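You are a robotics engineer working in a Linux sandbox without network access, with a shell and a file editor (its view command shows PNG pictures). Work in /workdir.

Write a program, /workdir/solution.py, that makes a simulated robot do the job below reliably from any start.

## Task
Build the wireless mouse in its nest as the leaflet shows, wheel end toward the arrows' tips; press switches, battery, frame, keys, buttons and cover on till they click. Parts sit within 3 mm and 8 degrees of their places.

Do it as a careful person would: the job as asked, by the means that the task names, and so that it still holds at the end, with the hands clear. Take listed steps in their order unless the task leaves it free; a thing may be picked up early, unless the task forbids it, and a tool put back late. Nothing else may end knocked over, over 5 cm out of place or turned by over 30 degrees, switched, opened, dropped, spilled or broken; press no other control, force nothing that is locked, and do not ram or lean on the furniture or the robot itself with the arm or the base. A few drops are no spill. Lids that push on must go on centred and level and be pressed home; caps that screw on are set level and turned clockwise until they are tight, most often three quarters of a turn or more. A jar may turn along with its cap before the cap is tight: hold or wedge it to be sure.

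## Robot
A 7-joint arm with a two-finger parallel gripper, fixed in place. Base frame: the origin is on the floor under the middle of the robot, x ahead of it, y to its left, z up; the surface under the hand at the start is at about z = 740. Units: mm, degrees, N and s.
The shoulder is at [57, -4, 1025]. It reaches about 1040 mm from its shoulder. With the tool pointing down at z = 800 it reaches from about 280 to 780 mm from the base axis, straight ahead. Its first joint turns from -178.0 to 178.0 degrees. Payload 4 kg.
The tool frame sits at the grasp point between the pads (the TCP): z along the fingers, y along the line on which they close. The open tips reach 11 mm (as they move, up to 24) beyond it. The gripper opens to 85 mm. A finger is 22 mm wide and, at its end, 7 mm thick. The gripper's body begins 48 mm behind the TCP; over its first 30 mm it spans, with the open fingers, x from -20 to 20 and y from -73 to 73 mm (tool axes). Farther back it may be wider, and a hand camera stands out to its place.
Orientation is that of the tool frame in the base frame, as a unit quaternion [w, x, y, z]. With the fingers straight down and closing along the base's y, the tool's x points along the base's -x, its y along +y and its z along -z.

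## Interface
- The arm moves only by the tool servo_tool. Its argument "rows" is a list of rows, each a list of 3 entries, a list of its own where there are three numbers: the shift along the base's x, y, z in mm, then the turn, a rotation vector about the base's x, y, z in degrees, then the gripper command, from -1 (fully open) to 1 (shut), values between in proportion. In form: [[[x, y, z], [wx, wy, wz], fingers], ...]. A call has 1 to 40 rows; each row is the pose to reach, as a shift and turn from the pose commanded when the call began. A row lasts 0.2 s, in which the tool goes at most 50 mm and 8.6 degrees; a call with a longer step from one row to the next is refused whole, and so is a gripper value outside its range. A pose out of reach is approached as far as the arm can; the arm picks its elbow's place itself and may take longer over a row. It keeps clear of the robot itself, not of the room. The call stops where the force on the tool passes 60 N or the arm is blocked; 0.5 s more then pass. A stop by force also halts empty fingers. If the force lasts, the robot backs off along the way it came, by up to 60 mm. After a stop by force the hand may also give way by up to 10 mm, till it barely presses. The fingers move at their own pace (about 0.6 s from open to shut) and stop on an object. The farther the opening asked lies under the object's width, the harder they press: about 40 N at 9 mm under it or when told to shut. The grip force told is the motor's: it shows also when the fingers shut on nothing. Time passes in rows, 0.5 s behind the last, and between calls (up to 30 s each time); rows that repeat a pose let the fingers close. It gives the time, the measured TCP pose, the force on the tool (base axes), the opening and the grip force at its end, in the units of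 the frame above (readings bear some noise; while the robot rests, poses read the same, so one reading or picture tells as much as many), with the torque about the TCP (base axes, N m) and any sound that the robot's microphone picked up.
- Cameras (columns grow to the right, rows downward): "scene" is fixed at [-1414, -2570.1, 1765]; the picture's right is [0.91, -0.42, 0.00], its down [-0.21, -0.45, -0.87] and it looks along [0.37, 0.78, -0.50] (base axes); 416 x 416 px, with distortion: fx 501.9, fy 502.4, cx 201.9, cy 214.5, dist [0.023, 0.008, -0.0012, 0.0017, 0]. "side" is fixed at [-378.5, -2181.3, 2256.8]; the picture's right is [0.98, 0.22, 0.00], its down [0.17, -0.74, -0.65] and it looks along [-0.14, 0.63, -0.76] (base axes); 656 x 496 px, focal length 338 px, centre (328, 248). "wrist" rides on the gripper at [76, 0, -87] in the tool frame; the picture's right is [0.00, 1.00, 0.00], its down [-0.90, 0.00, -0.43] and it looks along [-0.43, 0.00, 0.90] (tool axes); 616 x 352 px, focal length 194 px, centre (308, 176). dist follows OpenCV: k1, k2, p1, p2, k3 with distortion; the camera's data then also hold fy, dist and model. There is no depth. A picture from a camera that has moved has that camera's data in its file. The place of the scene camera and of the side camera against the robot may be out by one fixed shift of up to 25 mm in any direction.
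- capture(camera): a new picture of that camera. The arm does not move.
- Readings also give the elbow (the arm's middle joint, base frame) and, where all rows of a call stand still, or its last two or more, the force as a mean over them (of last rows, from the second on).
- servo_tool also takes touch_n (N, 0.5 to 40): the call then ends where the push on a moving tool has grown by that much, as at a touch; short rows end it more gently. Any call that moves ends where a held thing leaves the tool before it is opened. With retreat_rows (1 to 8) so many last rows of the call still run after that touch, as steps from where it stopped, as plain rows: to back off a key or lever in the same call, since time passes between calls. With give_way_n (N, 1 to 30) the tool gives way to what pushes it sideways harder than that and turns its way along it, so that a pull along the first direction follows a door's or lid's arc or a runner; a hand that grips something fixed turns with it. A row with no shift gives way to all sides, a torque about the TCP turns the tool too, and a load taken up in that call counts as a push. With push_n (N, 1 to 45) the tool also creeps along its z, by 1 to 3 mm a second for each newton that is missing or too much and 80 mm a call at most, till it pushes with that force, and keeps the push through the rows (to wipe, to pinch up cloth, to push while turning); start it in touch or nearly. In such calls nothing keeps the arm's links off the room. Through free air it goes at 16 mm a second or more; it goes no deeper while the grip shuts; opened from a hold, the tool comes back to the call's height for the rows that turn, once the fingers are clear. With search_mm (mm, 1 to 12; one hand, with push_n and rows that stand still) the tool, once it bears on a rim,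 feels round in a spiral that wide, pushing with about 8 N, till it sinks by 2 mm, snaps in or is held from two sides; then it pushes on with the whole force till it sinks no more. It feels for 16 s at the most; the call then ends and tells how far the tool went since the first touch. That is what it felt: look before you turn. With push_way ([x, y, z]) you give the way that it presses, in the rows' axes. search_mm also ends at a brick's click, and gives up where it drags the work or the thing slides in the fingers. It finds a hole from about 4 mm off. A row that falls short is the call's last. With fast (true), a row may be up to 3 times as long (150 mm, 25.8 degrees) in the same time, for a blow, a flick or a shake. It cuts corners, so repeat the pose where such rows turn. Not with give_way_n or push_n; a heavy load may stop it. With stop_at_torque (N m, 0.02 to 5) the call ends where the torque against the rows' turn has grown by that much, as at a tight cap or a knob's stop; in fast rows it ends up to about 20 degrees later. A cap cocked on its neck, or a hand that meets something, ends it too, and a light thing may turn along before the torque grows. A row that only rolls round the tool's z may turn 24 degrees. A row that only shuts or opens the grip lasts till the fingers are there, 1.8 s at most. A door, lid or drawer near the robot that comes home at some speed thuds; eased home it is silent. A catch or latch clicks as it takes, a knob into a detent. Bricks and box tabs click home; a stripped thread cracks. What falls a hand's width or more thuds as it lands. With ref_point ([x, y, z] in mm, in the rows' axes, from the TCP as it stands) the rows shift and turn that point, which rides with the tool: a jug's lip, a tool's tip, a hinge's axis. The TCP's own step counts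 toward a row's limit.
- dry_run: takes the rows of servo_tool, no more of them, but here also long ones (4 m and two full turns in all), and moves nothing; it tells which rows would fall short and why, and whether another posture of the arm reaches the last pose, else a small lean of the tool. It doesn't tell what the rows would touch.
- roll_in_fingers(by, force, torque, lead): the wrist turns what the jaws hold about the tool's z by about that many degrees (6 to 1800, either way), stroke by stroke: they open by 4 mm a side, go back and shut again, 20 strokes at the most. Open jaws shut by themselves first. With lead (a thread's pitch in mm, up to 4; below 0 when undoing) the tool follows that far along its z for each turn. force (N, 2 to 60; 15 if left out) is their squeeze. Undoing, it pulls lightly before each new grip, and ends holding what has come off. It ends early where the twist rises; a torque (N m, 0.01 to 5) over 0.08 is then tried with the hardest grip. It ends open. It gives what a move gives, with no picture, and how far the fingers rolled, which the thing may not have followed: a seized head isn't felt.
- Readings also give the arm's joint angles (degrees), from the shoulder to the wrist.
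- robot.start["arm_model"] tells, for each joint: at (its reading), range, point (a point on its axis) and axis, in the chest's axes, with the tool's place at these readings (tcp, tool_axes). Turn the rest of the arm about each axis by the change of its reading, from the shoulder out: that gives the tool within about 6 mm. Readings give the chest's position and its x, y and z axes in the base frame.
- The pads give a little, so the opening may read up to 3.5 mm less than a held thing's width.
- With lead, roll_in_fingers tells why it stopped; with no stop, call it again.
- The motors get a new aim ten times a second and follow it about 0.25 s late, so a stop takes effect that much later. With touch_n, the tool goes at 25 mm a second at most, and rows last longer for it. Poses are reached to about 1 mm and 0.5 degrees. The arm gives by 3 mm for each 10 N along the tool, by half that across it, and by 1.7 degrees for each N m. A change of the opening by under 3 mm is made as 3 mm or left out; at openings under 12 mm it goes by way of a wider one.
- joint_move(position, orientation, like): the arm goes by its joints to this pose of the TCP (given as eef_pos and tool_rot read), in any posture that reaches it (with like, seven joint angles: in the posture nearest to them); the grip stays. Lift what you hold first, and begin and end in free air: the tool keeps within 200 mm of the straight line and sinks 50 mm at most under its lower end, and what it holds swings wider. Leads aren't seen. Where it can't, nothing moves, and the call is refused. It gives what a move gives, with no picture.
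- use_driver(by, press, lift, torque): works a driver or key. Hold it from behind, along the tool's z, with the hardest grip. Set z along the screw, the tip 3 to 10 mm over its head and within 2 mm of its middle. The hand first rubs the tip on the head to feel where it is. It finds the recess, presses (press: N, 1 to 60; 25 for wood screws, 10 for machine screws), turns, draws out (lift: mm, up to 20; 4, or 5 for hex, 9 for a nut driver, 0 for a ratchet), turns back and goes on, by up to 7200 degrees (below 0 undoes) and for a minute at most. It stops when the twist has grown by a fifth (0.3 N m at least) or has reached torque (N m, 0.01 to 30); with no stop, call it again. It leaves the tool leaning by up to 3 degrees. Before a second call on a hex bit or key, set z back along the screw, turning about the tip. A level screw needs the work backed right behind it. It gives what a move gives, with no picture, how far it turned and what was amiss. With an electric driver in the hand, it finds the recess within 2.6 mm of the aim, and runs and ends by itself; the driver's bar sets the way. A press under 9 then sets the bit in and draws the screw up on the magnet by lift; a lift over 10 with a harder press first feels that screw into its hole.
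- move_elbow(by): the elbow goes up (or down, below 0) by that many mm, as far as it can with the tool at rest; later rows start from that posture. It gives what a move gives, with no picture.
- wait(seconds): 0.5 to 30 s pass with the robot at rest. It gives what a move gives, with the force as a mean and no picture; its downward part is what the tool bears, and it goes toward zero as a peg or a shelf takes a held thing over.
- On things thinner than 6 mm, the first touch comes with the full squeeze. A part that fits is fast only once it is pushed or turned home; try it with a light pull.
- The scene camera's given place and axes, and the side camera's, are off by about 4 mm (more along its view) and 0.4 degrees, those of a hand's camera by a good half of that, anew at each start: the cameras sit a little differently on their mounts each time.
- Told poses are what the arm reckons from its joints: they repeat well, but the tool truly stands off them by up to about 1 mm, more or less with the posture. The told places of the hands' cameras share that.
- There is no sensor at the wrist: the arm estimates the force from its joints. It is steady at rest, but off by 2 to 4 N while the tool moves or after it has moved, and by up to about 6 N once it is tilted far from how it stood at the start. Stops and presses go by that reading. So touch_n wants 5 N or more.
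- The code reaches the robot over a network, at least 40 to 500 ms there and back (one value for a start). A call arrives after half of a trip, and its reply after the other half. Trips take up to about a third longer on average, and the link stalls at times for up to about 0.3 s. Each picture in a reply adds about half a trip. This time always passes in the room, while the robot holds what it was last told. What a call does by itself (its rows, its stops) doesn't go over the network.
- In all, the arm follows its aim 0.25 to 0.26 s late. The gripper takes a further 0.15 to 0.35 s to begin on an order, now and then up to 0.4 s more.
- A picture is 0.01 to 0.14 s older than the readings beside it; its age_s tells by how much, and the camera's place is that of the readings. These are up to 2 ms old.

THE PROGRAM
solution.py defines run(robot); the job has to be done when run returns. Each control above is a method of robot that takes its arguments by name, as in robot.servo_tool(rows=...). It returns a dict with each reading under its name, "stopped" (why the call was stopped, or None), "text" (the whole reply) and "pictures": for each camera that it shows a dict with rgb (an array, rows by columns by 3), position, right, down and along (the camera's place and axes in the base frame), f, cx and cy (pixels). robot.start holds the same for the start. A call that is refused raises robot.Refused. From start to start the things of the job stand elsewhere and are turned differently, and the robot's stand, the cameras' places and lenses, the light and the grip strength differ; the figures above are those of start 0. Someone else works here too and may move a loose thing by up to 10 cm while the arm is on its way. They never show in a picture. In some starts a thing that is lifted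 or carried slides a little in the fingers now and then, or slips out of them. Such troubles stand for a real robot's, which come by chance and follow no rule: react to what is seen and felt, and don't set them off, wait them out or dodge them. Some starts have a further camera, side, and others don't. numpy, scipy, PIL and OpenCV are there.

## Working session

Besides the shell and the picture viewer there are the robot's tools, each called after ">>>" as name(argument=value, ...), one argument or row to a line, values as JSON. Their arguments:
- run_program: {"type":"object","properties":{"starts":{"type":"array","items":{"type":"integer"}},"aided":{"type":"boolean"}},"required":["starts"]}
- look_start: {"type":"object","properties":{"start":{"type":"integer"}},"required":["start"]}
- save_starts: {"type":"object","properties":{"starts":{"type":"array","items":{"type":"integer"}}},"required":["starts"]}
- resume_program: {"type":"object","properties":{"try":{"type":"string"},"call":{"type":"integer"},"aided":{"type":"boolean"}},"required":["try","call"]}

Start 0 reads:
clock: 0.0
eef_pos: [409.8, 109.2, 1073.6]
tool_rot: [0.0, 0.0, 1.0, 0.001]
wrist_force: [0.0, 0.0, 0.0]
moment: [0.0, 0.0, 0.0]
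finger_gap: 85.2
grasp_force: 0.0
joint angles: [-38.0, 25.8, -81.8, 91.3, 25.5, 85.2, 134.8]
elbow: [192.9, -118.1, 1407.0]
chest position: [-0.0, 0.2, 1024.8]
chest axes: [[1.0, 0.0, 0.0], [0.0, 1.0, 0.0], [0.0, 0.0, 1.0]]
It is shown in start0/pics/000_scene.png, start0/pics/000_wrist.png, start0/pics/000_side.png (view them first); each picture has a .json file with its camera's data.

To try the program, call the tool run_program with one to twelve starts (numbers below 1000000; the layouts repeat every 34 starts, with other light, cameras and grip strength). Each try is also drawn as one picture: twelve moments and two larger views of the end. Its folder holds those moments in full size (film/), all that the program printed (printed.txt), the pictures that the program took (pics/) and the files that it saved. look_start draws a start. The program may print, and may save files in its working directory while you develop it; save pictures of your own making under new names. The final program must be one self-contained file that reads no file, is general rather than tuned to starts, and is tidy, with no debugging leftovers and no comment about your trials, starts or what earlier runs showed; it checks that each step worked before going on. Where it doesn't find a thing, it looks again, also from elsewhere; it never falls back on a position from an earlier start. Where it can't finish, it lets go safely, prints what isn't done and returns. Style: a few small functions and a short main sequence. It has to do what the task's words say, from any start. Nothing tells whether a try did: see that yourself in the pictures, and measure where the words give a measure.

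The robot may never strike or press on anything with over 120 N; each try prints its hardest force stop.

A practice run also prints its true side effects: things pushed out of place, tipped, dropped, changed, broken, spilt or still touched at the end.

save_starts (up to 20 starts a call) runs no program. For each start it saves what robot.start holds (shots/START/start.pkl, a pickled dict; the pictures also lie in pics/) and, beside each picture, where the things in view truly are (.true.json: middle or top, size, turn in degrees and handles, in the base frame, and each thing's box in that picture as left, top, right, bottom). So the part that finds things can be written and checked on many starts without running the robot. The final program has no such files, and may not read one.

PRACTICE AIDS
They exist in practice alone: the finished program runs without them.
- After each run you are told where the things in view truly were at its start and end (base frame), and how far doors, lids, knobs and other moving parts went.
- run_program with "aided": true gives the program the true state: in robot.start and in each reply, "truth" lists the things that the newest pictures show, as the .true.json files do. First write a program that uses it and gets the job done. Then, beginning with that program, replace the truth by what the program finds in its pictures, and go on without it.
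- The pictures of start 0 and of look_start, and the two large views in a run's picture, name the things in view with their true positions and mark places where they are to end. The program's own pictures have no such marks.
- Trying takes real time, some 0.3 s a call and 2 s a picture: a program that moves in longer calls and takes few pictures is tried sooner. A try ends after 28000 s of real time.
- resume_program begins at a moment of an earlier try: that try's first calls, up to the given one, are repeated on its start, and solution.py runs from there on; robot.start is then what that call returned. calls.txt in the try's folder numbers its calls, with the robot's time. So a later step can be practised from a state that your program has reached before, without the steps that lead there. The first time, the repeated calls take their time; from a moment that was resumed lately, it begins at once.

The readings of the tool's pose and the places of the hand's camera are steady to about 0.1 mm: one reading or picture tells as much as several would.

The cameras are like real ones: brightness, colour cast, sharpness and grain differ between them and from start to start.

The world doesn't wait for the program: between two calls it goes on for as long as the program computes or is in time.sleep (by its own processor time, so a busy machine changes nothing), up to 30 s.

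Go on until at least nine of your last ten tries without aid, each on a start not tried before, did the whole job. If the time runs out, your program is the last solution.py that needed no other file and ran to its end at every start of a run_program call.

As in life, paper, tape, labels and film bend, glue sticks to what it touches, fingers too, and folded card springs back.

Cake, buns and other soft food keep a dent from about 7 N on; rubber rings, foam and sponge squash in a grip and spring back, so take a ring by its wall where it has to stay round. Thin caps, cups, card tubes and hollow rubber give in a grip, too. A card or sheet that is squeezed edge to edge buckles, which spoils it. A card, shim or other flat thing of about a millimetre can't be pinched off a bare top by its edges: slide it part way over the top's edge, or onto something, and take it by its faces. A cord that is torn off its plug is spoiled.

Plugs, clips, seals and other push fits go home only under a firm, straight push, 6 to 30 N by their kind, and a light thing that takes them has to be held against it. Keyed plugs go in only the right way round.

```bash
cd /workdir; ls -laR . | head -50; nproc; free -g; python3 -c "import cv2, scipy, numpy; print(cv2.__version__, scipy.__version__, numpy.__version__)"; python3 --version; pip list 2>/dev/null
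```

```text
.:
total 16
drwxr-xr-x  4 agent agent 4096 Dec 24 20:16 .
drwxr-xr-x 22 root  root  4096 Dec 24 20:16 ..
drwxr-xr-x  2 agent agent 4096 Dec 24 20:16 pics
drwxr-xr-x  3 agent agent 4096 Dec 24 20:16 start0

./pics:
total 8
drwxr-xr-x 2 agent agent 4096 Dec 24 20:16 .
drwxr-xr-x 4 agent agent 4096 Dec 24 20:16 ..

./start0:
total 12
drwxr-xr-x 3 agent agent 4096 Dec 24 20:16 .
drwxr-xr-x 4 agent agent 4096 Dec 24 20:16 ..
drwxr-xr-x 2 agent agent 4096 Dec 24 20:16 pics

./start0/pics:
total 1100
drwxr-xr-x 2 agent agent   4096 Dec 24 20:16 .
drwxr-xr-x 3 agent agent   4096 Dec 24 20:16 ..
-rw-r--r-- 1 agent agent    274 Jan  1  1970 000_scene.json
-rw-r--r-- 1 agent agent 260098 Jan  1  1970 000_scene.png
-rw-r--r-- 1 agent agent    197 Jan  1  1970 000_side.json
-rw-r--r-- 1 agent agent 495544 Jan  1  1970 000_side.png
-rw-r--r-- 1 agent agent    193 Jan  1  1970 000_wrist.json
-rw-r--r-- 1 agent agent 346774 Jan  1  1970 000_wrist.png
2
               total        used        free      shared  buff/cache   available
Mem:               3           0           3           0           0           3
Swap:              0           0           0
4.12.0 1.16.1 2.3.5
Python 3.13.15
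```

View /workdir/start0/pics/000_scene.png

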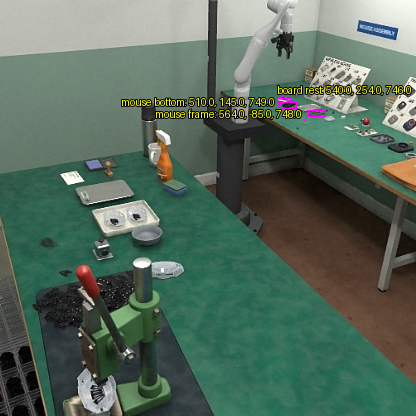

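View /workdir/start0/pics/000_wrist.png

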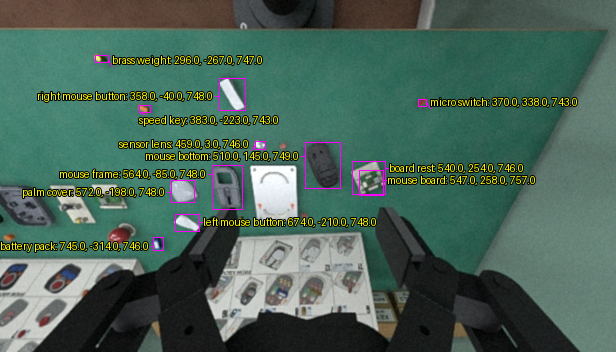

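View /workdir/start0/pics/000_side.png

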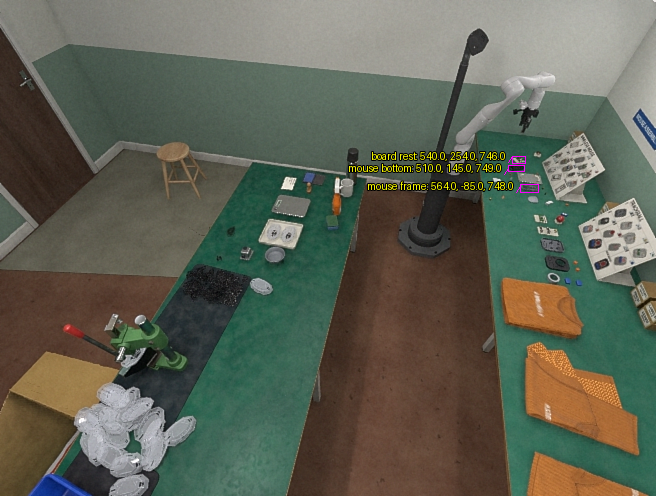

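>>> save_starts(
  starts=[0,1,2,3,4,5,6,7,8,9,10,11,12,13,14,15,16,17,18,19],
)

```text
shots/0: start.pkl, pics/000_scene.true.json, pics/000_wrist.true.json, pics/000_side.true.json
shots/1: start.pkl, pics/000_scene.true.json, pics/000_wrist.true.json, pics/000_side.true.json
shots/2: start.pkl, pics/000_scene.true.json, pics/000_wrist.true.json, pics/000_side.true.json
shots/3: start.pkl, pics/000_scene.true.json, pics/000_wrist.true.json, pics/000_side.true.json
shots/4: start.pkl, pics/000_scene.true.json, pics/000_wrist.true.json, pics/000_side.true.json
shots/5: start.pkl, pics/000_scene.true.json, pics/000_wrist.true.json, pics/000_side.true.json
shots/6: start.pkl, pics/000_scene.true.json, pics/000_wrist.true.json, pics/000_side.true.json
shots/7: start.pkl, pics/000_scene.true.json, pics/000_wrist.true.json, pics/000_side.true.json
shots/8: start.pkl, pics/000_scene.true.json, pics/000_wrist.true.json, pics/000_side.true.json
shots/9: start.pkl, pics/000_scene.true.json, pics/000_wrist.true.json, pics/000_side.true.json
shots/10: start.pkl, pics/000_scene.true.json, pics/000_wrist.true.json, pics/000_side.true.json
shots/11: start.pkl, pics/000_scene.true.json, pics/000_wrist.true.json, pics/000_side.true.json
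shots/12: start.pkl, pics/000_scene.true.json, pics/000_wrist.true.json, pics/000_side.true.json
shots/13: start.pkl, pics/000_scene.true.json, pics/000_wrist.true.json, pics/000_side.true.json
shots/14: start.pkl, pics/000_scene.true.json, pics/000_wrist.true.json, pics/000_side.true.json
shots/15: start.pkl, pics/000_scene.true.json, pics/000_wrist.true.json, pics/000_side.true.json
shots/16: start.pkl, pics/000_scene.true.json, pics/000_wrist.true.json, pics/000_side.true.json
shots/17: start.pkl, pics/000_scene.true.json, pics/000_wrist.true.json, pics/000_side.true.json
shots/18: start.pkl, pics/000_scene.true.json, pics/000_wrist.true.json, pics/000_side.true.json
shots/19: start.pkl, pics/000_scene.true.json, pics/000_wrist.true.json, pics/000_side.true.json
```

```bash
cd /workdir; cat start0/pics/*.json; ls -R shots | head -30; cat shots/0/pics/*wrist*.true.json
```

```text
{"position": [-1414.0, -2570.1, 1765.0], "right": [0.9052, -0.425, 0.0], "down": [-0.2118, -0.4511, -0.867], "along": [0.3684, 0.7848, -0.4984], "f": 501.9, "cx": 201.9, "cy": 214.5, "fy": 502.4, "dist": [0.023, 0.008, -0.0012, 0.0017, 0], "model": "radial", "age_s": 0.034}{"position": [-378.5, -2181.3, 2256.8], "right": [0.9753, 0.221, 0.0], "down": [0.1681, -0.7417, -0.6494], "along": [-0.1435, 0.6333, -0.7605], "f": 338.5, "cx": 328.0, "cy": 248.0, "age_s": 0.039}{"position": [333.1, 110.4, 1160.6], "right": [0.0008, 1.0, 0.0027], "down": [0.9024, -0.0018, 0.4307], "along": [0.4307, 0.0021, -0.9024], "f": 194.2, "cx": 308.0, "cy": 176.0, "age_s": 0.025}shots:
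0
1
10
11
12
13
14
15
16
17
18
19
2
3
4
5
6
7
8
9

shots/0:
pics
start.pkl

shots/0/pics:
000_scene.json
000_scene.png
000_scene.true.json
{"time_s": 0.0, "things": [{"name": "mouse bottom", "centre": [510.0, 145.0, 749.0], "size": [58.0, 114.0, 18.0], "yaw": 113.0, "tilt": 0, "foot_top_z": [740.0, 758.0], "box": [305, 142, 340, 188]}, {"name": "sensor lens", "centre": [459.0, 3.0, 746.0], "size": [20.0, 14.0, 13.0], "yaw": -115.0, "tilt": 0, "foot_top_z": [740.0, 753.0], "box": [255, 141, 265, 149]}, {"name": "mouse board", "centre": [547.0, 258.0, 757.0], "size": [42.0, 54.0, 9.0], "yaw": -62.0, "tilt": 0, "foot_top_z": [752.0, 761.0], "box": [359, 170, 383, 195]}, {"name": "brass weight", "centre": [296.0, -267.0, 747.0], "size": [10.0, 10.0, 14.0], "yaw": -128.0, "tilt": 0, "foot_top_z": [740.0, 754.0], "box": [95, 55, 108, 62]}, {"name": "micro switch", "centre": [370.0, 338.0, 743.0], "size": [6.0, 13.0, 7.0], "yaw": 28.0, "tilt": 90, "foot_top_z": [740.0, 746.0], "box": [418, 99, 426, 106]}, {"name": "battery pack", "centre": [745.0, -314.0, 746.0], "size": [36.0, 13.0, 13.0], "yaw": -8.0, "tilt": 0, "foot_top_z": [740.0, 753.0], "box": [153, 237, 163, 250]}, {"name": "mouse frame", "centre": [564.0, -85.0, 748.0], "size": [58.0, 114.0, 16.0], "yaw": -90.0, "tilt": 0, "foot_top_z": [740.0, 755.0], "box": [212, 165, 242, 209]}, {"name": "speed key", "centre": [383.0, -223.0, 743.0], "size": [7.0, 9.0, 16.0], "yaw": 14.0, "tilt": 90, "foot_top_z": [740.0, 747.0], "box": [139, 105, 150, 112]}, {"name": "left mouse button", "centre": [674.0, -210.0, 748.0], "size": [23.0, 56.0, 16.0], "yaw": -45.0, "tilt": 0, "foot_top_z": [740.0, 756.0], "box": [175, 214, 199, 231]}, {"name": "right mouse button", "centre": [358.0, -40.0, 748.0], "size": [23.0, 56.0, 16.0], "yaw": -69.0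, "tilt": 0, "foot_top_z": [740.0, 756.0], "box": [219, 78, 245, 110]}, {"name": "palm cover", "centre": [572.0, -198.0, 748.0], "size": [58.0, 53.0, 17.0], "yaw": -76.0, "tilt": 0, "foot_top_z": [740.0, 757.0], "box": [171, 180, 194, 202]}, {"name": "board rest", "centre": [540.0, 254.0, 746.0], "size": [60.0, 68.0, 12.0], "yaw": -62.0, "tilt": 0, "foot_top_z": [740.0, 752.0], "box": [352, 161, 385, 194]}]}
```

```bash
cd /workdir; cat > show_true.py <<'E'
import json,sys,glob
for s in sys.argv[1:]:
    print('== start',s)
    seen={}
    for f in sorted(glob.glob(f'shots/{s}/pics/*.true.json')):
        for t in json.load(open(f))['things']:
            seen.setdefault(t['name']+str(t['centre']),t)
    for k,t in sorted(seen.items()):
        print('  ',{a:b for a,b in t.items() if a not in('box',)})
E
python3 show_true.py 0 1 2 3; python3 -c "
import pickle
d=pickle.load(open('shots/0/start.pkl','rb'))
for k,v in d.items():
    if k=='pictures':
        for c,p in v.items(): print(c,{a:(b if a!='rgb' else b.shape) for a,b in p.items()})
    else: print(k,v)
"
```

```text
== start 0
   {'name': 'battery pack', 'centre': [745.0, -314.0, 746.0], 'size': [36.0, 13.0, 13.0], 'yaw': -8.0, 'tilt': 0, 'foot_top_z': [740.0, 753.0]}
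   {'name': 'board rest', 'centre': [540.0, 254.0, 746.0], 'size': [60.0, 68.0, 12.0], 'yaw': -62.0, 'tilt': 0, 'foot_top_z': [740.0, 752.0]}
   {'name': 'brass weight', 'centre': [296.0, -267.0, 747.0], 'size': [10.0, 10.0, 14.0], 'yaw': -128.0, 'tilt': 0, 'foot_top_z': [740.0, 754.0]}
   {'name': 'left mouse button', 'centre': [674.0, -210.0, 748.0], 'size': [23.0, 56.0, 16.0], 'yaw': -45.0, 'tilt': 0, 'foot_top_z': [740.0, 756.0]}
   {'name': 'micro switch', 'centre': [370.0, 338.0, 743.0], 'size': [6.0, 13.0, 7.0], 'yaw': 28.0, 'tilt': 90, 'foot_top_z': [740.0, 746.0]}
   {'name': 'mouse board', 'centre': [547.0, 258.0, 757.0], 'size': [42.0, 54.0, 9.0], 'yaw': -62.0, 'tilt': 0, 'foot_top_z': [752.0, 761.0]}
   {'name': 'mouse bottom', 'centre': [510.0, 145.0, 749.0], 'size': [58.0, 114.0, 18.0], 'yaw': 113.0, 'tilt': 0, 'foot_top_z': [740.0, 758.0]}
   {'name': 'mouse frame', 'centre': [564.0, -85.0, 748.0], 'size': [58.0, 114.0, 16.0], 'yaw': -90.0, 'tilt': 0, 'foot_top_z': [740.0, 755.0]}
   {'name': 'palm cover', 'centre': [572.0, -198.0, 748.0], 'size': [58.0, 53.0, 17.0], 'yaw': -76.0, 'tilt': 0, 'foot_top_z': [740.0, 757.0]}
   {'name': 'right mouse button', 'centre': [358.0, -40.0, 748.0], 'size': [23.0, 56.0, 16.0], 'yaw': -69.0, 'tilt': 0, 'foot_top_z': [740.0, 756.0]}
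   {'name': 'sensor lens', 'centre': [459.0, 3.0, 746.0], 'size': [20.0, 14.0, 13.0], 'yaw': -115.0, 'tilt': 0, 'foot_top_z': [740.0, 753.0]}
   {'name': 'speed key', 'centre': [383.0, -223.0, 743.0], 'size': [7.0, 9.0, 16.0], 'yaw': 14.0, 'tilt': 90, 'foot_top_z': [740.0, 747.0]}
== start 1
   {'name': 'battery pack', 'centre': [538.0, -198.0, 746.0], 'size': [36.0, 13.0, 13.0], 'yaw': -134.0, 'tilt': 0, 'foot_top_z': [740.0, 753.0]}
   {'name': 'board rest', 'centre': [568.0, 206.0, 746.0], 'size': [60.0, 68.0, 12.0], 'yaw': -69.0, 'tilt': 0, 'foot_top_z': [740.0, 752.0]}
   {'name': 'left mouse button', 'centre': [679.0, 102.0, 748.0], 'size': [23.0, 56.0, 16.0], 'yaw': 122.0, 'tilt': 0, 'foot_top_z': [740.0, 756.0]}
   {'name': 'mouse board', 'centre': [575.0, 209.0, 757.0], 'size': [42.0, 54.0, 9.0], 'yaw': -69.0, 'tilt': 0, 'foot_top_z': [752.0, 761.0]}
   {'name': 'mouse bottom', 'centre': [446.0, 172.0, 749.0], 'size': [58.0, 114.0, 18.0], 'yaw': -3.0, 'tilt': 0, 'foot_top_z': [740.0, 758.0]}
   {'name': 'mouse frame', 'centre': [386.0, -107.0, 748.0], 'size': [58.0, 114.0, 16.0], 'yaw': -49.0, 'tilt': 0, 'foot_top_z': [740.0, 755.0]}
   {'name': 'palm cover', 'centre': [418.0, 21.0, 748.0], 'size': [58.0, 53.0, 17.0], 'yaw': -138.0, 'tilt': 0, 'foot_top_z': [740.0, 757.0]}
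   {'name': 'right mouse button', 'centre': [466.0, -296.0, 748.0], 'size': [23.0, 56.0, 16.0], 'yaw': -46.0, 'tilt': 0, 'foot_top_z': [740.0, 756.0]}
   {'name': 'scroll wheel', 'centre': [690.0, 261.0, 758.0], 'size': [26.0, 26.0, 18.0], 'yaw': -17.0, 'tilt': 90, 'foot_top_z': [743.0, 773.0]}
   {'name': 'sensor lens', 'centre': [639.0, 162.0, 746.0], 'size': [20.0, 14.0, 13.0], 'yaw': 16.0, 'tilt': 0, 'foot_top_z': [740.0, 753.0]}
   {'name': 'speed key', 'centre': [588.0, -326.0, 743.0], 'size': [7.0, 9.0, 16.0], 'yaw': 126.0, 'tilt': 90, 'foot_top_z': [740.0, 747.0]}
== start 2
   {'name': 'battery pack', 'centre': [516.0, 324.0, 746.0], 'size': [36.0, 13.0, 13.0], 'yaw': 132.0, 'tilt': 0, 'foot_top_z': [740.0, 753.0]}
   {'name': 'board rest', 'centre': [763.0, 148.0, 746.0], 'size': [60.0, 68.0, 12.0], 'yaw': -45.0, 'tilt': 0, 'foot_top_z': [740.0, 752.0]}
   {'name': 'brass weight', 'centre': [294.0, 280.0, 747.0], 'size': [10.0, 10.0, 14.0], 'yaw': -45.0, 'tilt': 0, 'foot_top_z': [740.0, 754.0]}
   {'name': 'brass weight', 'centre': [659.0, 73.0, 747.0], 'size': [10.0, 10.0, 14.0], 'yaw': 65.0, 'tilt': 0, 'foot_top_z': [740.0, 754.0]}
   {'name': 'brass weight', 'centre': [743.0, 326.0, 747.0], 'size': [10.0, 10.0, 14.0], 'yaw': -92.0, 'tilt': 0, 'foot_top_z': [740.0, 754.0]}
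   {'name': 'left mouse button', 'centre': [668.0, 263.0, 748.0], 'size': [23.0, 56.0, 16.0], 'yaw': 76.0, 'tilt': 0, 'foot_top_z': [740.0, 756.0]}
   {'name': 'micro switch', 'centre': [385.0, 489.0, 743.0], 'size': [6.0, 13.0, 7.0], 'yaw': 136.0, 'tilt': 90, 'foot_top_z': [740.0, 746.0]}
   {'name': 'mouse bottom', 'centre': [105.0, 421.0, 749.0], 'size': [58.0, 114.0, 18.0], 'yaw': -142.0, 'tilt': 0, 'foot_top_z': [740.0, 758.0]}
   {'name': 'mouse frame', 'centre': [612.0, 392.0, 748.0], 'size': [58.0, 114.0, 16.0], 'yaw': 16.0, 'tilt': 0, 'foot_top_z': [740.0, 755.0]}
   {'name': 'palm cover', 'centre': [510.0, 118.0, 748.0], 'size': [58.0, 53.0, 17.0], 'yaw': 78.0, 'tilt': 0, 'foot_top_z': [740.0, 757.0]}
   {'name': 'right mouse button', 'centre': [559.0, 190.0, 748.0], 'size': [23.0, 56.0, 16.0], 'yaw': 53.0, 'tilt': 0, 'foot_top_z': [740.0, 756.0]}
   {'name': 'sensor lens', 'centre': [428.0, 511.0, 746.0], 'size': [20.0, 14.0, 13.0], 'yaw': -40.0, 'tilt': 0, 'foot_top_z': [740.0, 753.0]}
   {'name': 'speed key', 'centre': [573.0, 514.0, 743.0], 'size': [7.0, 9.0, 16.0], 'yaw': -27.0, 'tilt': 90, 'foot_top_z': [740.0, 747.0]}
   {'name': 'speed key', 'centre': [611.0, 217.0, 743.0], 'size': [7.0, 9.0, 16.0], 'yaw': -99.0, 'tilt': 90, 'foot_top_z': [740.0, 747.0]}
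   {'name': 'trackball board', 'centre': [763.0, 148.0, 757.0], 'size': [64.0, 22.0, 11.0], 'yaw': -45.0, 'tilt': 0, 'foot_top_z': [752.0, 763.0]}
== start 3
   {'name': 'battery pack', 'centre': [828.0, 239.0, 746.0], 'size': [36.0, 13.0, 13.0], 'yaw': -66.0, 'tilt': 0, 'foot_top_z': [740.0, 753.0]}
   {'name': 'board rest', 'centre': [388.0, 557.0, 746.0], 'size': [60.0, 68.0, 12.0], 'yaw': -60.0, 'tilt': 0, 'foot_top_z': [740.0, 752.0]}
   {'name': 'brass weight', 'centre': [420.0, 341.0, 747.0], 'size': [10.0, 10.0, 14.0], 'yaw': -77.0, 'tilt': 0, 'foot_top_z': [740.0, 754.0]}
   {'name': 'brass weight', 'centre': [491.0, 284.0, 747.0], 'size': [10.0, 10.0, 14.0], 'yaw': -74.0, 'tilt': 0, 'foot_top_z': [740.0, 754.0]}
   {'name': 'brass weight', 'centre': [660.0, 187.0, 747.0], 'size': [10.0, 10.0, 14.0], 'yaw': 34.0, 'tilt': 0, 'foot_top_z': [740.0, 754.0]}
   {'name': 'left mouse button', 'centre': [828.0, 435.0, 748.0], 'size': [23.0, 56.0, 16.0], 'yaw': -137.0, 'tilt': 0, 'foot_top_z': [740.0, 756.0]}
   {'name': 'micro switch', 'centre': [445.0, 463.0, 743.0], 'size': [6.0, 13.0, 7.0], 'yaw': -173.0, 'tilt': 90, 'foot_top_z': [740.0, 746.0]}
   {'name': 'mouse board', 'centre': [395.0, 561.0, 757.0], 'size': [42.0, 54.0, 9.0], 'yaw': -60.0, 'tilt': 0, 'foot_top_z': [752.0, 761.0]}
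   {'name': 'mouse bottom', 'centre': [373.0, 384.0, 749.0], 'size': [58.0, 114.0, 18.0], 'yaw': 126.0, 'tilt': 0, 'foot_top_z': [740.0, 758.0]}
   {'name': 'mouse frame', 'centre': [624.0, 307.0, 748.0], 'size': [58.0, 114.0, 16.0], 'yaw': 166.0, 'tilt': 0, 'foot_top_z': [740.0, 755.0]}
   {'name': 'mouse leaflet', 'centre': [647.0, 636.0, 873.0], 'size': [420.0, 193.0, 265.0], 'yaw': -47.0, 'tilt': 0, 'foot_top_z': [740.0, 1005.0]}
   {'name': 'palm cover', 'centre': [419.0, 230.0, 748.0], 'size': [58.0, 53.0, 17.0], 'yaw': -149.0, 'tilt': 0, 'foot_top_z': [740.0, 757.0]}
   {'name': 'right mouse button', 'centre': [661.0, 52.0, 748.0], 'size': [23.0, 56.0, 16.0], 'yaw': 156.0, 'tilt': 0, 'foot_top_z': [740.0, 756.0]}
   {'name': 'sensor lens', 'centre': [496.0, 519.0, 746.0], 'size': [20.0, 14.0, 13.0], 'yaw': -25.0, 'tilt': 0, 'foot_top_z': [740.0, 753.0]}
   {'name': 'speed key', 'centre': [584.0, 380.0, 743.0], 'size': [7.0, 9.0, 16.0], 'yaw': 23.0, 'tilt': 90, 'foot_top_z': [740.0, 747.0]}
   {'name': 'trackball board', 'centre': [834.0, 148.0, 757.0], 'size': [64.0, 22.0, 11.0], 'yaw': -45.0, 'tilt': 0, 'foot_top_z': [752.0, 763.0]}
stopped None
text clock: 0.0
eef_pos: [409.8, 109.2, 1073.6]
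tool_rot: [0.0, 0.0, 1.0, 0.001]
wrist_force: [0.0, 0.0, 0.0]
moment: [0.0, 0.0, 0.0]
finger_gap: 85.2
grasp_force: 0.0
joint angles: [-38.0, 25.8, -81.8, 91.3, 25.5, 85.2, 134.8]
elbow: [192.9, -118.1, 1407.0]
chest position: [-0.0, 0.2, 1024.8]
chest axes: [[1.0, 0.0, 0.0], [0.0, 1.0, 0.0], [0.0, 0.0, 1.0]]
clock 0.0
eef_pos [409.8, 109.2, 1073.6]
tool_rot [0.0, 0.0, 1.0, 0.001]
wrist_force [0.0, 0.0, 0.0]
moment [0.0, 0.0, 0.0]
finger_gap 85.2
grasp_force 0.0
joint angles [-38.0, 25.8, -81.8, 91.3, 25.5, 85.2, 134.8]
elbow [192.9, -118.1, 1407.0]
chest position [-0.0, 0.2, 1024.8]
chest axes [[1.0, 0.0, 0.0], [0.0, 1.0, 0.0], [0.0, 0.0, 1.0]]
scene {'position': array([-1414. , -2570.1,  1765. ]), 'right': array([ 0.9052, -0.425 ,  0.    ]), 'down': array([-0.2118, -0.4511, -0.867 ]), 'along': array([ 0.3684,  0.7848, -0.4984]), 'f': 501.9, 'cx': 201.9, 'cy': 214.5, 'fy': 502.4, 'dist': array([ 0.023 ,  0.008 , -0.0012,  0.0017,  0.    ]), 'model': 'radial', 'age_s': 0.034, 'rgb': (416, 416, 3)}
wrist {'position': array([ 333.1,  110.4, 1160.6]), 'right': array([8.0e-04, 1.0e+00, 2.7e-03]), 'down': array([ 0.9024, -0.0018,  0.4307]), 'along': array([ 0.4307,  0.0021, -0.9024]), 'f': 194.2, 'cx': 308.0, 'cy': 176.0, 'age_s': 0.025, 'rgb': (352, 616, 3)}
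side {'position': array([ -378.5, -2181.3,  2256.8]), 'right': array([0.9753, 0.221 , 0.    ]), 'down': array([ 0.1681, -0.7417, -0.6494]), 'along': array([-0.1435,  0.6333, -0.7605]), 'f': 338.5, 'cx': 328.0, 'cy': 248.0, 'age_s': 0.039, 'rgb': (496, 656, 3)}
arm_model {'at': [-38.0, 25.76, -81.76, 91.34, 25.54, 85.16, 134.82], 'range': [[-175.0, 175.0], [-126.0, 126.0], [-175.0, 175.0], [2.0, 145.0], [-175.0, 175.0], [-117.0, 117.0], [-175.0, 175.0]], 'point': [[60.0, 0.0, -128.4], [56.7, -4.2, 0.0], [124.8, -65.5, 189.5], [192.9, -117.6, 381.7], [335.5, 33.9, 367.1], [409.8, 108.8, 358.2], [409.8, 109.1, 190.8]], 'axis': [[0.0, 0.0, 1.0], [0.6157, 0.788, 0.0], [-0.3424, 0.2675, -0.9007], [-0.6141, 0.6617, 0.43], [-0.7028, -0.7065, 0.0834], [-0.7089, 0.7053, 0.0005], [-0.0004, -0.0011, 1.0]], 'slides': [False, False, False, False, False, False, False], 'tcp': [409.8, 109.3, 48.7], 'tool_axes': [[-1.0, 0.0005, -0.0004], [0.0005, 1.0, 0.0011], [0.0004, 0.0011, -1.0]]}
```

```bash
cd /workdir; mkdir -p v; python3 -c "
import cv2,numpy as np
ims=[cv2.imread(f'shots/{s}/pics/000_wrist.png') for s in range(12)]
print([i.shape for i in ims])
ims=[cv2.resize(i,(616,352)) for i in ims]
cv2.imwrite('v/a.png',np.vstack([np.hstack(ims[i*3:i*3+3]) for i in range(4)]))
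cv2.imwrite('v/b.png',cv2.resize(ims[0],None,fx=3,fy=3,interpolation=cv2.INTER_CUBIC))
"
```

```text
[(352, 616, 3), (352, 616, 3), (352, 616, 3), (352, 616, 3), (352, 616, 3), (352, 616, 3), (352, 616, 3), (352, 616, 3), (352, 616, 3), (352, 616, 3), (352, 616, 3), (352, 616, 3)]
```

View /workdir/v/a.png

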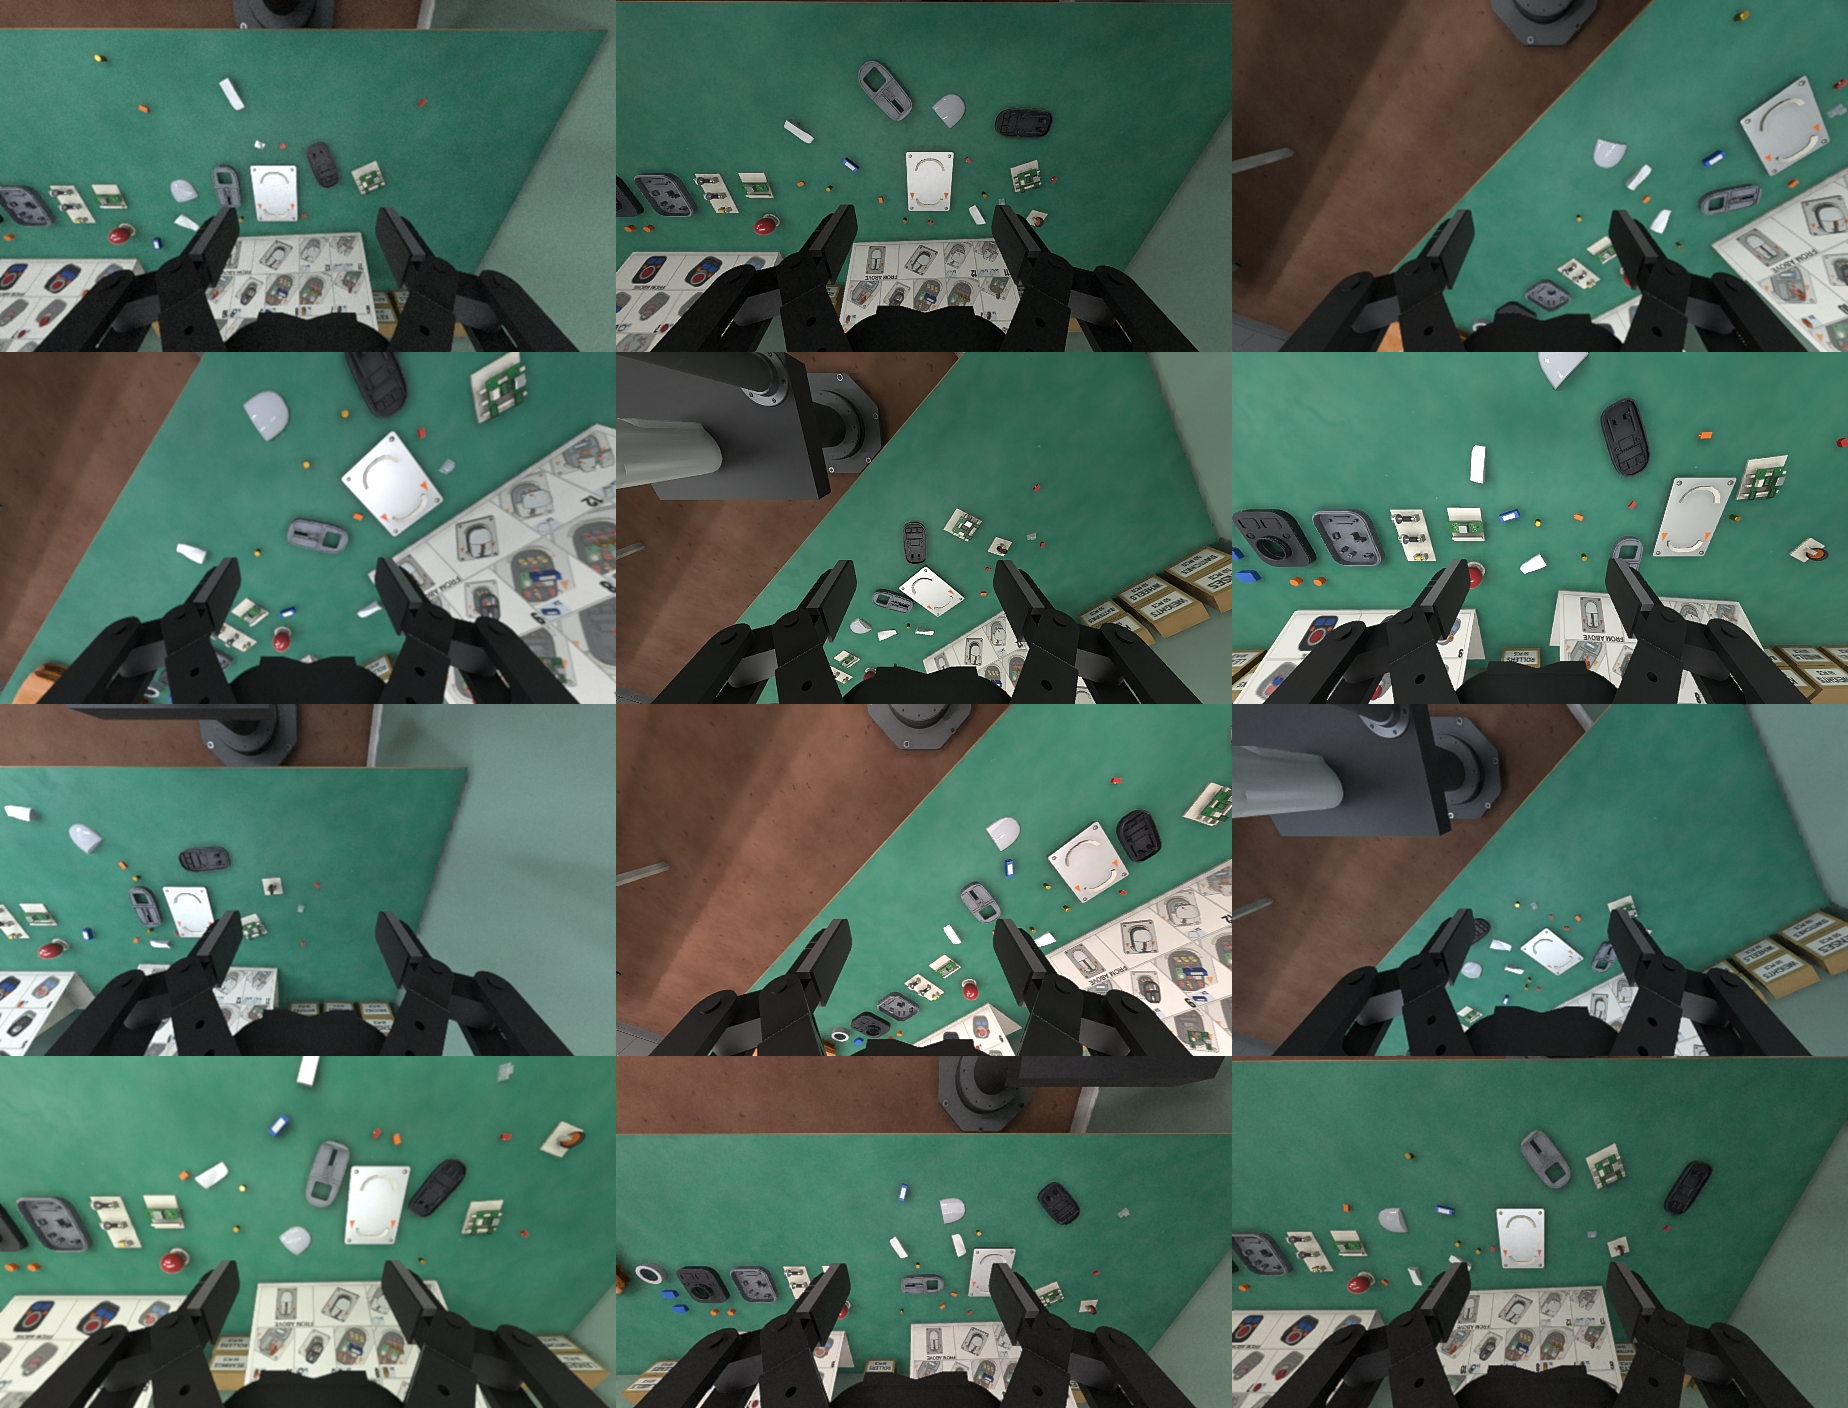

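View /workdir/v/b.png

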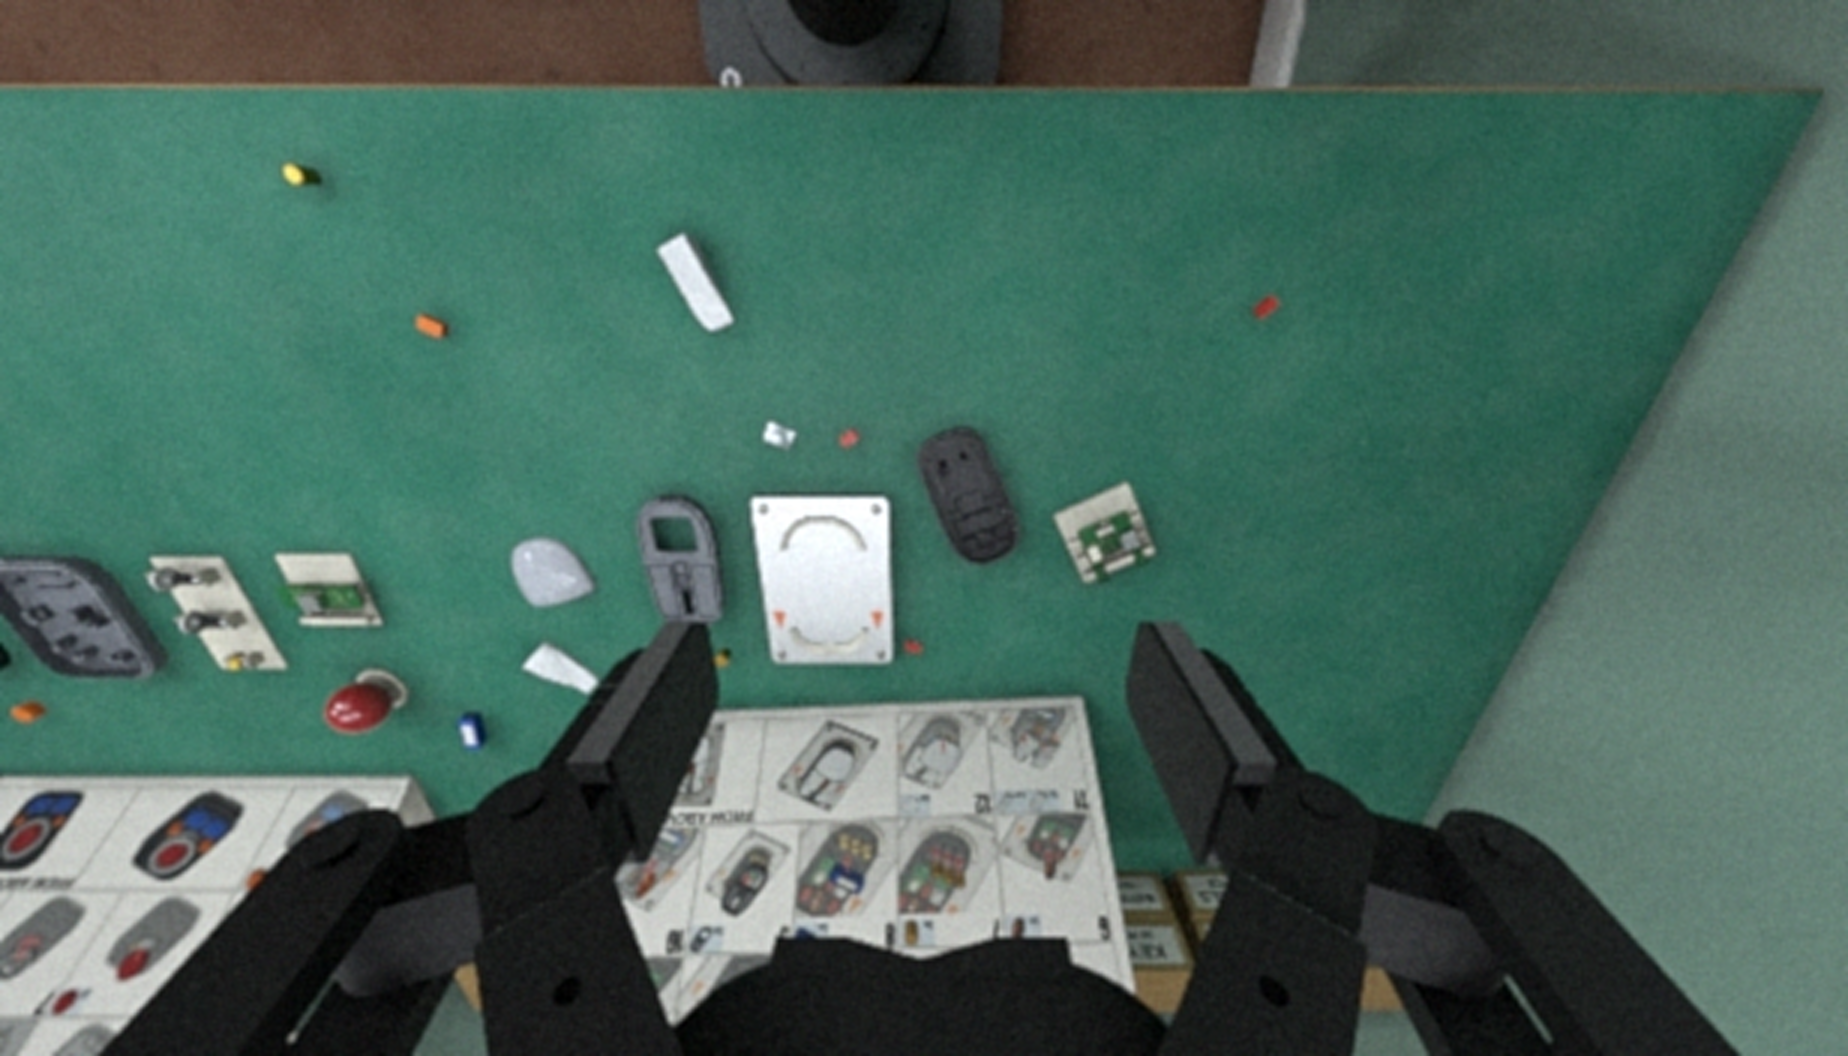

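>>> save_starts(
  starts=[20,21,22,23,24,25,26,27,28,29,30,31,32,33,34,35],
)

```text
shots/20: start.pkl, pics/000_scene.true.json, pics/000_wrist.true.json, pics/000_side.true.json
shots/21: start.pkl, pics/000_scene.true.json, pics/000_wrist.true.json, pics/000_side.true.json
shots/22: start.pkl, pics/000_scene.true.json, pics/000_wrist.true.json, pics/000_side.true.json
shots/23: start.pkl, pics/000_scene.true.json, pics/000_wrist.true.json, pics/000_side.true.json
shots/24: start.pkl, pics/000_scene.true.json, pics/000_wrist.true.json, pics/000_side.true.json
shots/25: start.pkl, pics/000_scene.true.json, pics/000_wrist.true.json, pics/000_side.true.json
shots/26: start.pkl, pics/000_scene.true.json, pics/000_wrist.true.json, pics/000_side.true.json
shots/27: start.pkl, pics/000_scene.true.json, pics/000_wrist.true.json, pics/000_side.true.json
shots/28: start.pkl, pics/000_scene.true.json, pics/000_wrist.true.json, pics/000_side.true.json
shots/29: start.pkl, pics/000_scene.true.json, pics/000_wrist.true.json, pics/000_side.true.json
shots/30: start.pkl, pics/000_scene.true.json, pics/000_wrist.true.json, pics/000_side.true.json
shots/31: start.pkl, pics/000_scene.true.json, pics/000_wrist.true.json, pics/000_side.true.json
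shots/32: start.pkl, pics/000_scene.true.json, pics/000_wrist.true.json, pics/000_side.true.json
shots/33: start.pkl, pics/000_scene.true.json, pics/000_wrist.true.json, pics/000_side.true.json
shots/34: start.pkl, pics/000_scene.true.json, pics/000_wrist.true.json, pics/000_side.true.json
shots/35: start.pkl, pics/000_scene.true.json, pics/000_wrist.true.json, pics/000_side.true.json
```

```bash
cd /workdir; python3 - <<'E'
import json,glob,pickle,numpy as np
names={}
for s in range(36):
    d=pickle.load(open(f'shots/{s}/start.pkl','rb'))
    w=d['pictures']['wrist']
    seen={}
    for f in sorted(glob.glob(f'shots/{s}/pics/*.true.json')):
        for t in json.load(open(f))['things']:
            seen.setdefault(t['name']+str(t['centre']),t)
            names.setdefault(t['name'],set()).add((tuple(t['size']),t['tilt'],tuple(t['foot_top_z'])))
    print(s,d['eef_pos'],d['tool_rot'],list(d['pictures']),w['f'],w.get('dist'),d['chest position'],d['joint angles'],[ (t['centre'],t['yaw']) for t in seen.values() if 'mouse leaflet' in t['name'] or 'nest' in t['name']])
for k,v in names.items(): print(k,v)
E
```

```text
0 [409.8, 109.2, 1073.6] [0.0, 0.0, 1.0, 0.001] ['scene', 'wrist', 'side'] 194.2 None [-0.0, 0.2, 1024.8] [-38.0, 25.8, -81.8, 91.3, 25.5, 85.2, 134.8] []
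1 [444.4, -32.7, 1066.5] [0.001, 0.001, 1.0, 0.0] ['scene', 'wrist', 'side'] 194.2 None [0.1, -0.0, 1024.8] [119.8, -42.3, 78.7, 92.5, 41.6, 95.7, 140.1] []
2 [459.7, -13.6, 1019.9] [0.001, 0.001, 1.0, 0.0] ['scene', 'wrist', 'side'] 194.2 None [0.0, -0.0, 1025.0] [124.3, -43.2, 85.7, 96.7, 43.1, 88.0, 137.9] []
3 [524.0, 286.8, 991.0] [0.0, -0.001, 1.0, 0.0] ['scene', 'wrist', 'side'] 194.2 None [0.1, 0.0, 1024.8] [25.1, 35.4, -12.2, 68.0, 7.2, 77.4, 143.3] [([647.0, 636.0, 873.0], -47.0)]
4 [110.9, 446.3, 1069.1] [0.001, -0.003, 1.0, 0.001] ['scene', 'wrist', 'side'] 194.2 None [-0.0, 0.2, 1024.9] [88.4, 18.9, 7.4, 79.2, -2.3, 81.9, 99.1] []
5 [467.8, -250.0, 990.0] [0.0, 0.0, 1.0, 0.0] ['scene', 'wrist', 'side'] 194.2 None [-0.1, 0.1, 1024.8] [-15.8, 26.4, 24.4, 84.5, -11.2, 71.5, -138.4] []
6 [361.4, 285.3, 1079.5] [-0.001, 0.001, 1.0, 0.0] ['scene', 'wrist', 'side'] 194.2 None [0.1, -0.1, 1024.9] [38.0, 14.6, -6.9, 83.5, 1.7, 82.1, 135.0] []
7 [459.9, 18.4, 1047.1] [0.001, 0.001, 1.0, 0.0] ['scene', 'wrist', 'side'] 194.2 None [-0.0, 0.1, 1025.0] [-45.7, 45.5, -96.9, 89.7, 45.4, 95.1, 131.0] []
8 [142.7, 437.3, 1072.8] [0.0, -0.001, 1.0, 0.0] ['scene', 'wrist', 'side'] 194.2 None [-0.0, -0.0, 1024.9] [81.6, 18.4, 3.6, 79.2, -1.2, 82.4, 102.0] []
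9 [534.7, -98.4, 1027.1] [0.001, 0.0, 1.0, 0.0] ['scene', 'wrist', 'side'] 194.2 None [-0.0, 0.0, 1024.9] [12.6, 27.8, 39.7, 78.9, -17.6, 79.5, -152.9] []
10 [333.7, -300.8, 1083.6] [0.0, 0.0, 1.0, 0.0] ['scene', 'wrist', 'side'] 194.2 None [-0.1, -0.0, 1024.9] [-46.5, 13.0, 1.8, 84.6, -0.4, 82.4, -131.7] []
11 [443.8, -77.3, 1065.5] [-0.001, 0.0, 1.0, 0.001] ['scene', 'wrist', 'side'] 194.2 None [0.2, 0.0, 1024.9] [-141.3, -40.6, -81.0, 88.4, -40.3, 97.2, -122.8] []
12 [518.5, 48.6, 1003.5] [0.0, 0.0, 1.0, 0.001] ['scene', 'wrist', 'side'] 194.2 None [0.0, 0.1, 1024.9] [-26.8, 32.4, -54.1, 84.5, 26.4, 76.6, 150.8] []
13 [214.2, 406.1, 1044.8] [0.0, -0.001, 1.0, -0.001] ['scene', 'wrist', 'side'] 194.2 None [0.0, -0.1, 1024.7] [69.4, 17.8, 0.4, 85.2, -0.1, 77.1, 111.1] []
14 [455.4, 62.4, 1067.0] [0.0, 0.0, 1.0, 0.0] ['scene', 'wrist', 'side'] 194.2 None [-0.0, -0.0, 1024.8] [-34.7, 23.5, -64.2, 86.8, 21.2, 82.9, 149.8] []
15 [426.4, 178.8, 984.4] [0.0, 0.0, 1.0, 0.0] ['scene', 'wrist', 'side'] 194.2 None [0.2, -0.0, 1024.9] [-1.9, 21.3, -38.0, 97.1, 14.1, 66.4, 140.0] []
16 [458.6, -37.8, 1074.0] [0.001, 0.0, 1.0, 0.001] ['scene', 'wrist', 'side'] 194.2 None [0.0, 0.0, 1024.8] [121.8, -43.7, 79.0, 88.8, 43.3, 98.3, 141.0] []
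17 [460.5, -174.5, 1064.2] [-0.001, 0.0, 1.0, 0.0] ['scene', 'wrist', 'side'] 194.2 None [-0.2, -0.2, 1024.9] [6.3, 20.2, 43.6, 83.1, -13.9, 82.2, -142.6] []
18 [539.0, -69.8, 1018.1] [0.0, 0.0, 1.0, 0.0] ['scene', 'wrist', 'side'] 194.2 None [-0.0, -0.1, 1024.8] [18.4, 28.9, 44.0, 80.3, -20.0, 78.7, -154.1] []
19 [320.9, 322.8, 987.0] [0.0, 0.0, 1.0, 0.001] ['scene', 'wrist', 'side'] 194.2 None [0.0, -0.1, 1024.9] [47.1, 17.9, -4.9, 96.4, 1.6, 65.7, 127.5] []
20 [427.2, 170.2, 1058.5] [0.0, 0.0, 1.0, 0.0] ['scene', 'wrist', 'side'] 194.2 None [-0.1, -0.1, 1024.9] [-0.7, 16.4, -34.0, 87.9, 9.3, 78.6, 146.0] []
21 [536.9, -83.4, 1006.1] [0.0, 0.0, 1.0, 0.0] ['scene', 'wrist', 'side'] 194.2 None [0.2, -0.0, 1024.9] [15.1, 28.8, 40.7, 81.7, -18.9, 76.4, -153.5] []
22 [141.1, 437.5, 979.8] [0.0, 0.0, 1.0, 0.0] ['scene', 'wrist', 'side'] 194.2 None [-0.1, 0.0, 1024.8] [75.6, 22.1, -5.2, 91.6, 2.2, 66.4, 98.7] []
23 [134.9, 422.2, 1068.1] [-0.002, -0.004, 1.0, 0.001] ['scene', 'wrist', 'side'] 194.2 None [0.0, 0.0, 1024.8] [77.0, 16.5, -3.6, 82.9, 0.8, 80.6, 99.8] []
24 [311.3, 338.4, 996.1] [0.0, 0.0, 1.0, 0.0] ['scene', 'wrist', 'side'] 194.2 None [-0.1, -0.1, 1024.7] [52.2, 18.1, -1.3, 94.1, 0.4, 67.7, 126.4] []
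25 [455.5, 62.3, 1022.5] [0.0, 0.0, 1.0, 0.0] ['scene', 'wrist', 'side'] 194.2 None [-0.1, -0.0, 1024.7] [-26.2, 20.3, -48.1, 93.4, 15.7, 73.2, 155.4] []
26 [456.3, 252.3, 1077.8] [0.0, 0.0, 1.0, 0.0] ['scene', 'wrist', 'side'] 194.2 None [0.1, -0.0, 1024.9] [19.2, 23.4, -20.9, 72.7, 8.2, 85.3, 140.8] []
27 [18.6, -468.5, 996.3] [0.0, 0.0, 1.0, 0.0] ['scene', 'wrist', 'side'] 194.2 None [-0.0, -0.1, 1024.8] [-95.4, 24.3, -0.3, 84.8, 0.2, 70.9, -84.9] []
28 [162.4, 429.5, 1044.7] [0.0, -0.001, 1.0, 0.0] ['scene', 'wrist', 'side'] 194.2 None [0.0, -0.0, 1024.8] [76.6, 18.7, 0.4, 84.0, -0.1, 77.3, 103.8] []
29 [347.3, 301.6, 1069.3] [0.0, 0.0, 1.0, 0.0] ['scene', 'wrist', 'side'] 194.2 None [0.2, 0.1, 1024.9] [43.9, 14.8, -3.1, 85.0, 0.8, 80.3, 133.0] []
30 [346.9, 302.6, 1060.0] [0.001, 0.0, 1.0, 0.0] ['scene', 'wrist', 'side'] 194.2 None [0.2, -0.2, 1024.8] [44.0, 15.0, -3.1, 86.4, 0.9, 78.6, 132.8] []
31 [197.3, 415.3, 1036.3] [0.0, 0.0, 1.0, 0.0] ['scene', 'wrist', 'side'] 194.2 None [-0.1, 0.0, 1024.6] [71.3, 18.4, -0.3, 86.0, 0.1, 75.6, 108.3] []
32 [465.6, -280.4, 1054.0] [0.0, 0.0, 1.0, 0.0] ['scene', 'wrist', 'side'] 194.2 None [0.0, 0.1, 1025.0] [-16.8, 26.8, 30.2, 72.8, -13.1, 83.7, -134.4] []
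33 [305.7, -346.1, 995.5] [0.0, 0.001, 1.0, 0.0] ['scene', 'wrist', 'side'] 194.2 None [0.1, -0.1, 1024.8] [-54.3, 18.5, 0.7, 93.7, -0.3, 67.8, -125.0] []
34 [444.4, -117.8, 1045.1] [0.0, 0.0, 1.0, 0.0] ['scene', 'wrist', 'side'] 194.2 None [0.0, 0.0, 1024.8] [7.6, 14.2, 32.1, 92.0, -7.7, 76.0, -154.5] []
35 [469.6, -134.8, 1046.7] [0.0, 0.0, 1.0, 0.0] ['scene', 'wrist', 'side'] 194.2 None [0.1, -0.0, 1024.7] [16.6, 21.3, 50.6, 87.0, -16.6, 79.6, -144.9] []
mouse bottom {((58.0, 114.0, 18.0), 0, (740.0, 758.0))}
sensor lens {((20.0, 14.0, 13.0), 0, (740.0, 753.0))}
mouse board {((42.0, 54.0, 9.0), 0, (752.0, 761.0))}
brass weight {((10.0, 10.0, 14.0), 0, (740.0, 754.0))}
micro switch {((6.0, 13.0, 7.0), 90, (740.0, 746.0))}
battery pack {((36.0, 13.0, 13.0), 0, (740.0, 753.0))}
mouse frame {((58.0, 114.0, 16.0), 0, (740.0, 755.0))}
speed key {((7.0, 9.0, 16.0), 90, (740.0, 747.0))}
left mouse button {((23.0, 56.0, 16.0), 0, (740.0, 756.0))}
right mouse button {((23.0, 56.0, 16.0), 0, (740.0, 756.0))}
palm cover {((58.0, 53.0, 17.0), 0, (740.0, 757.0))}
board rest {((60.0, 68.0, 12.0), 0, (740.0, 752.0))}
scroll wheel {((26.0, 26.0, 18.0), 90, (743.0, 773.0))}
trackball board {((64.0, 22.0, 11.0), 0, (752.0, 763.0))}
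mouse leaflet {((420.0, 193.0, 265.0), 0, (740.0, 1005.0))}
wheel stand {((44.0, 44.0, 20.0), 0, (740.0, 760.0))}
red ball {((44.0, 44.0, 44.0), 0, (743.0, 787.0))}
encoder roller {((18.0, 18.0, 38.0), 90, (743.0, 762.0))}
roller holder {((58.0, 112.0, 15.0), 0, (740.0, 755.0))}
```

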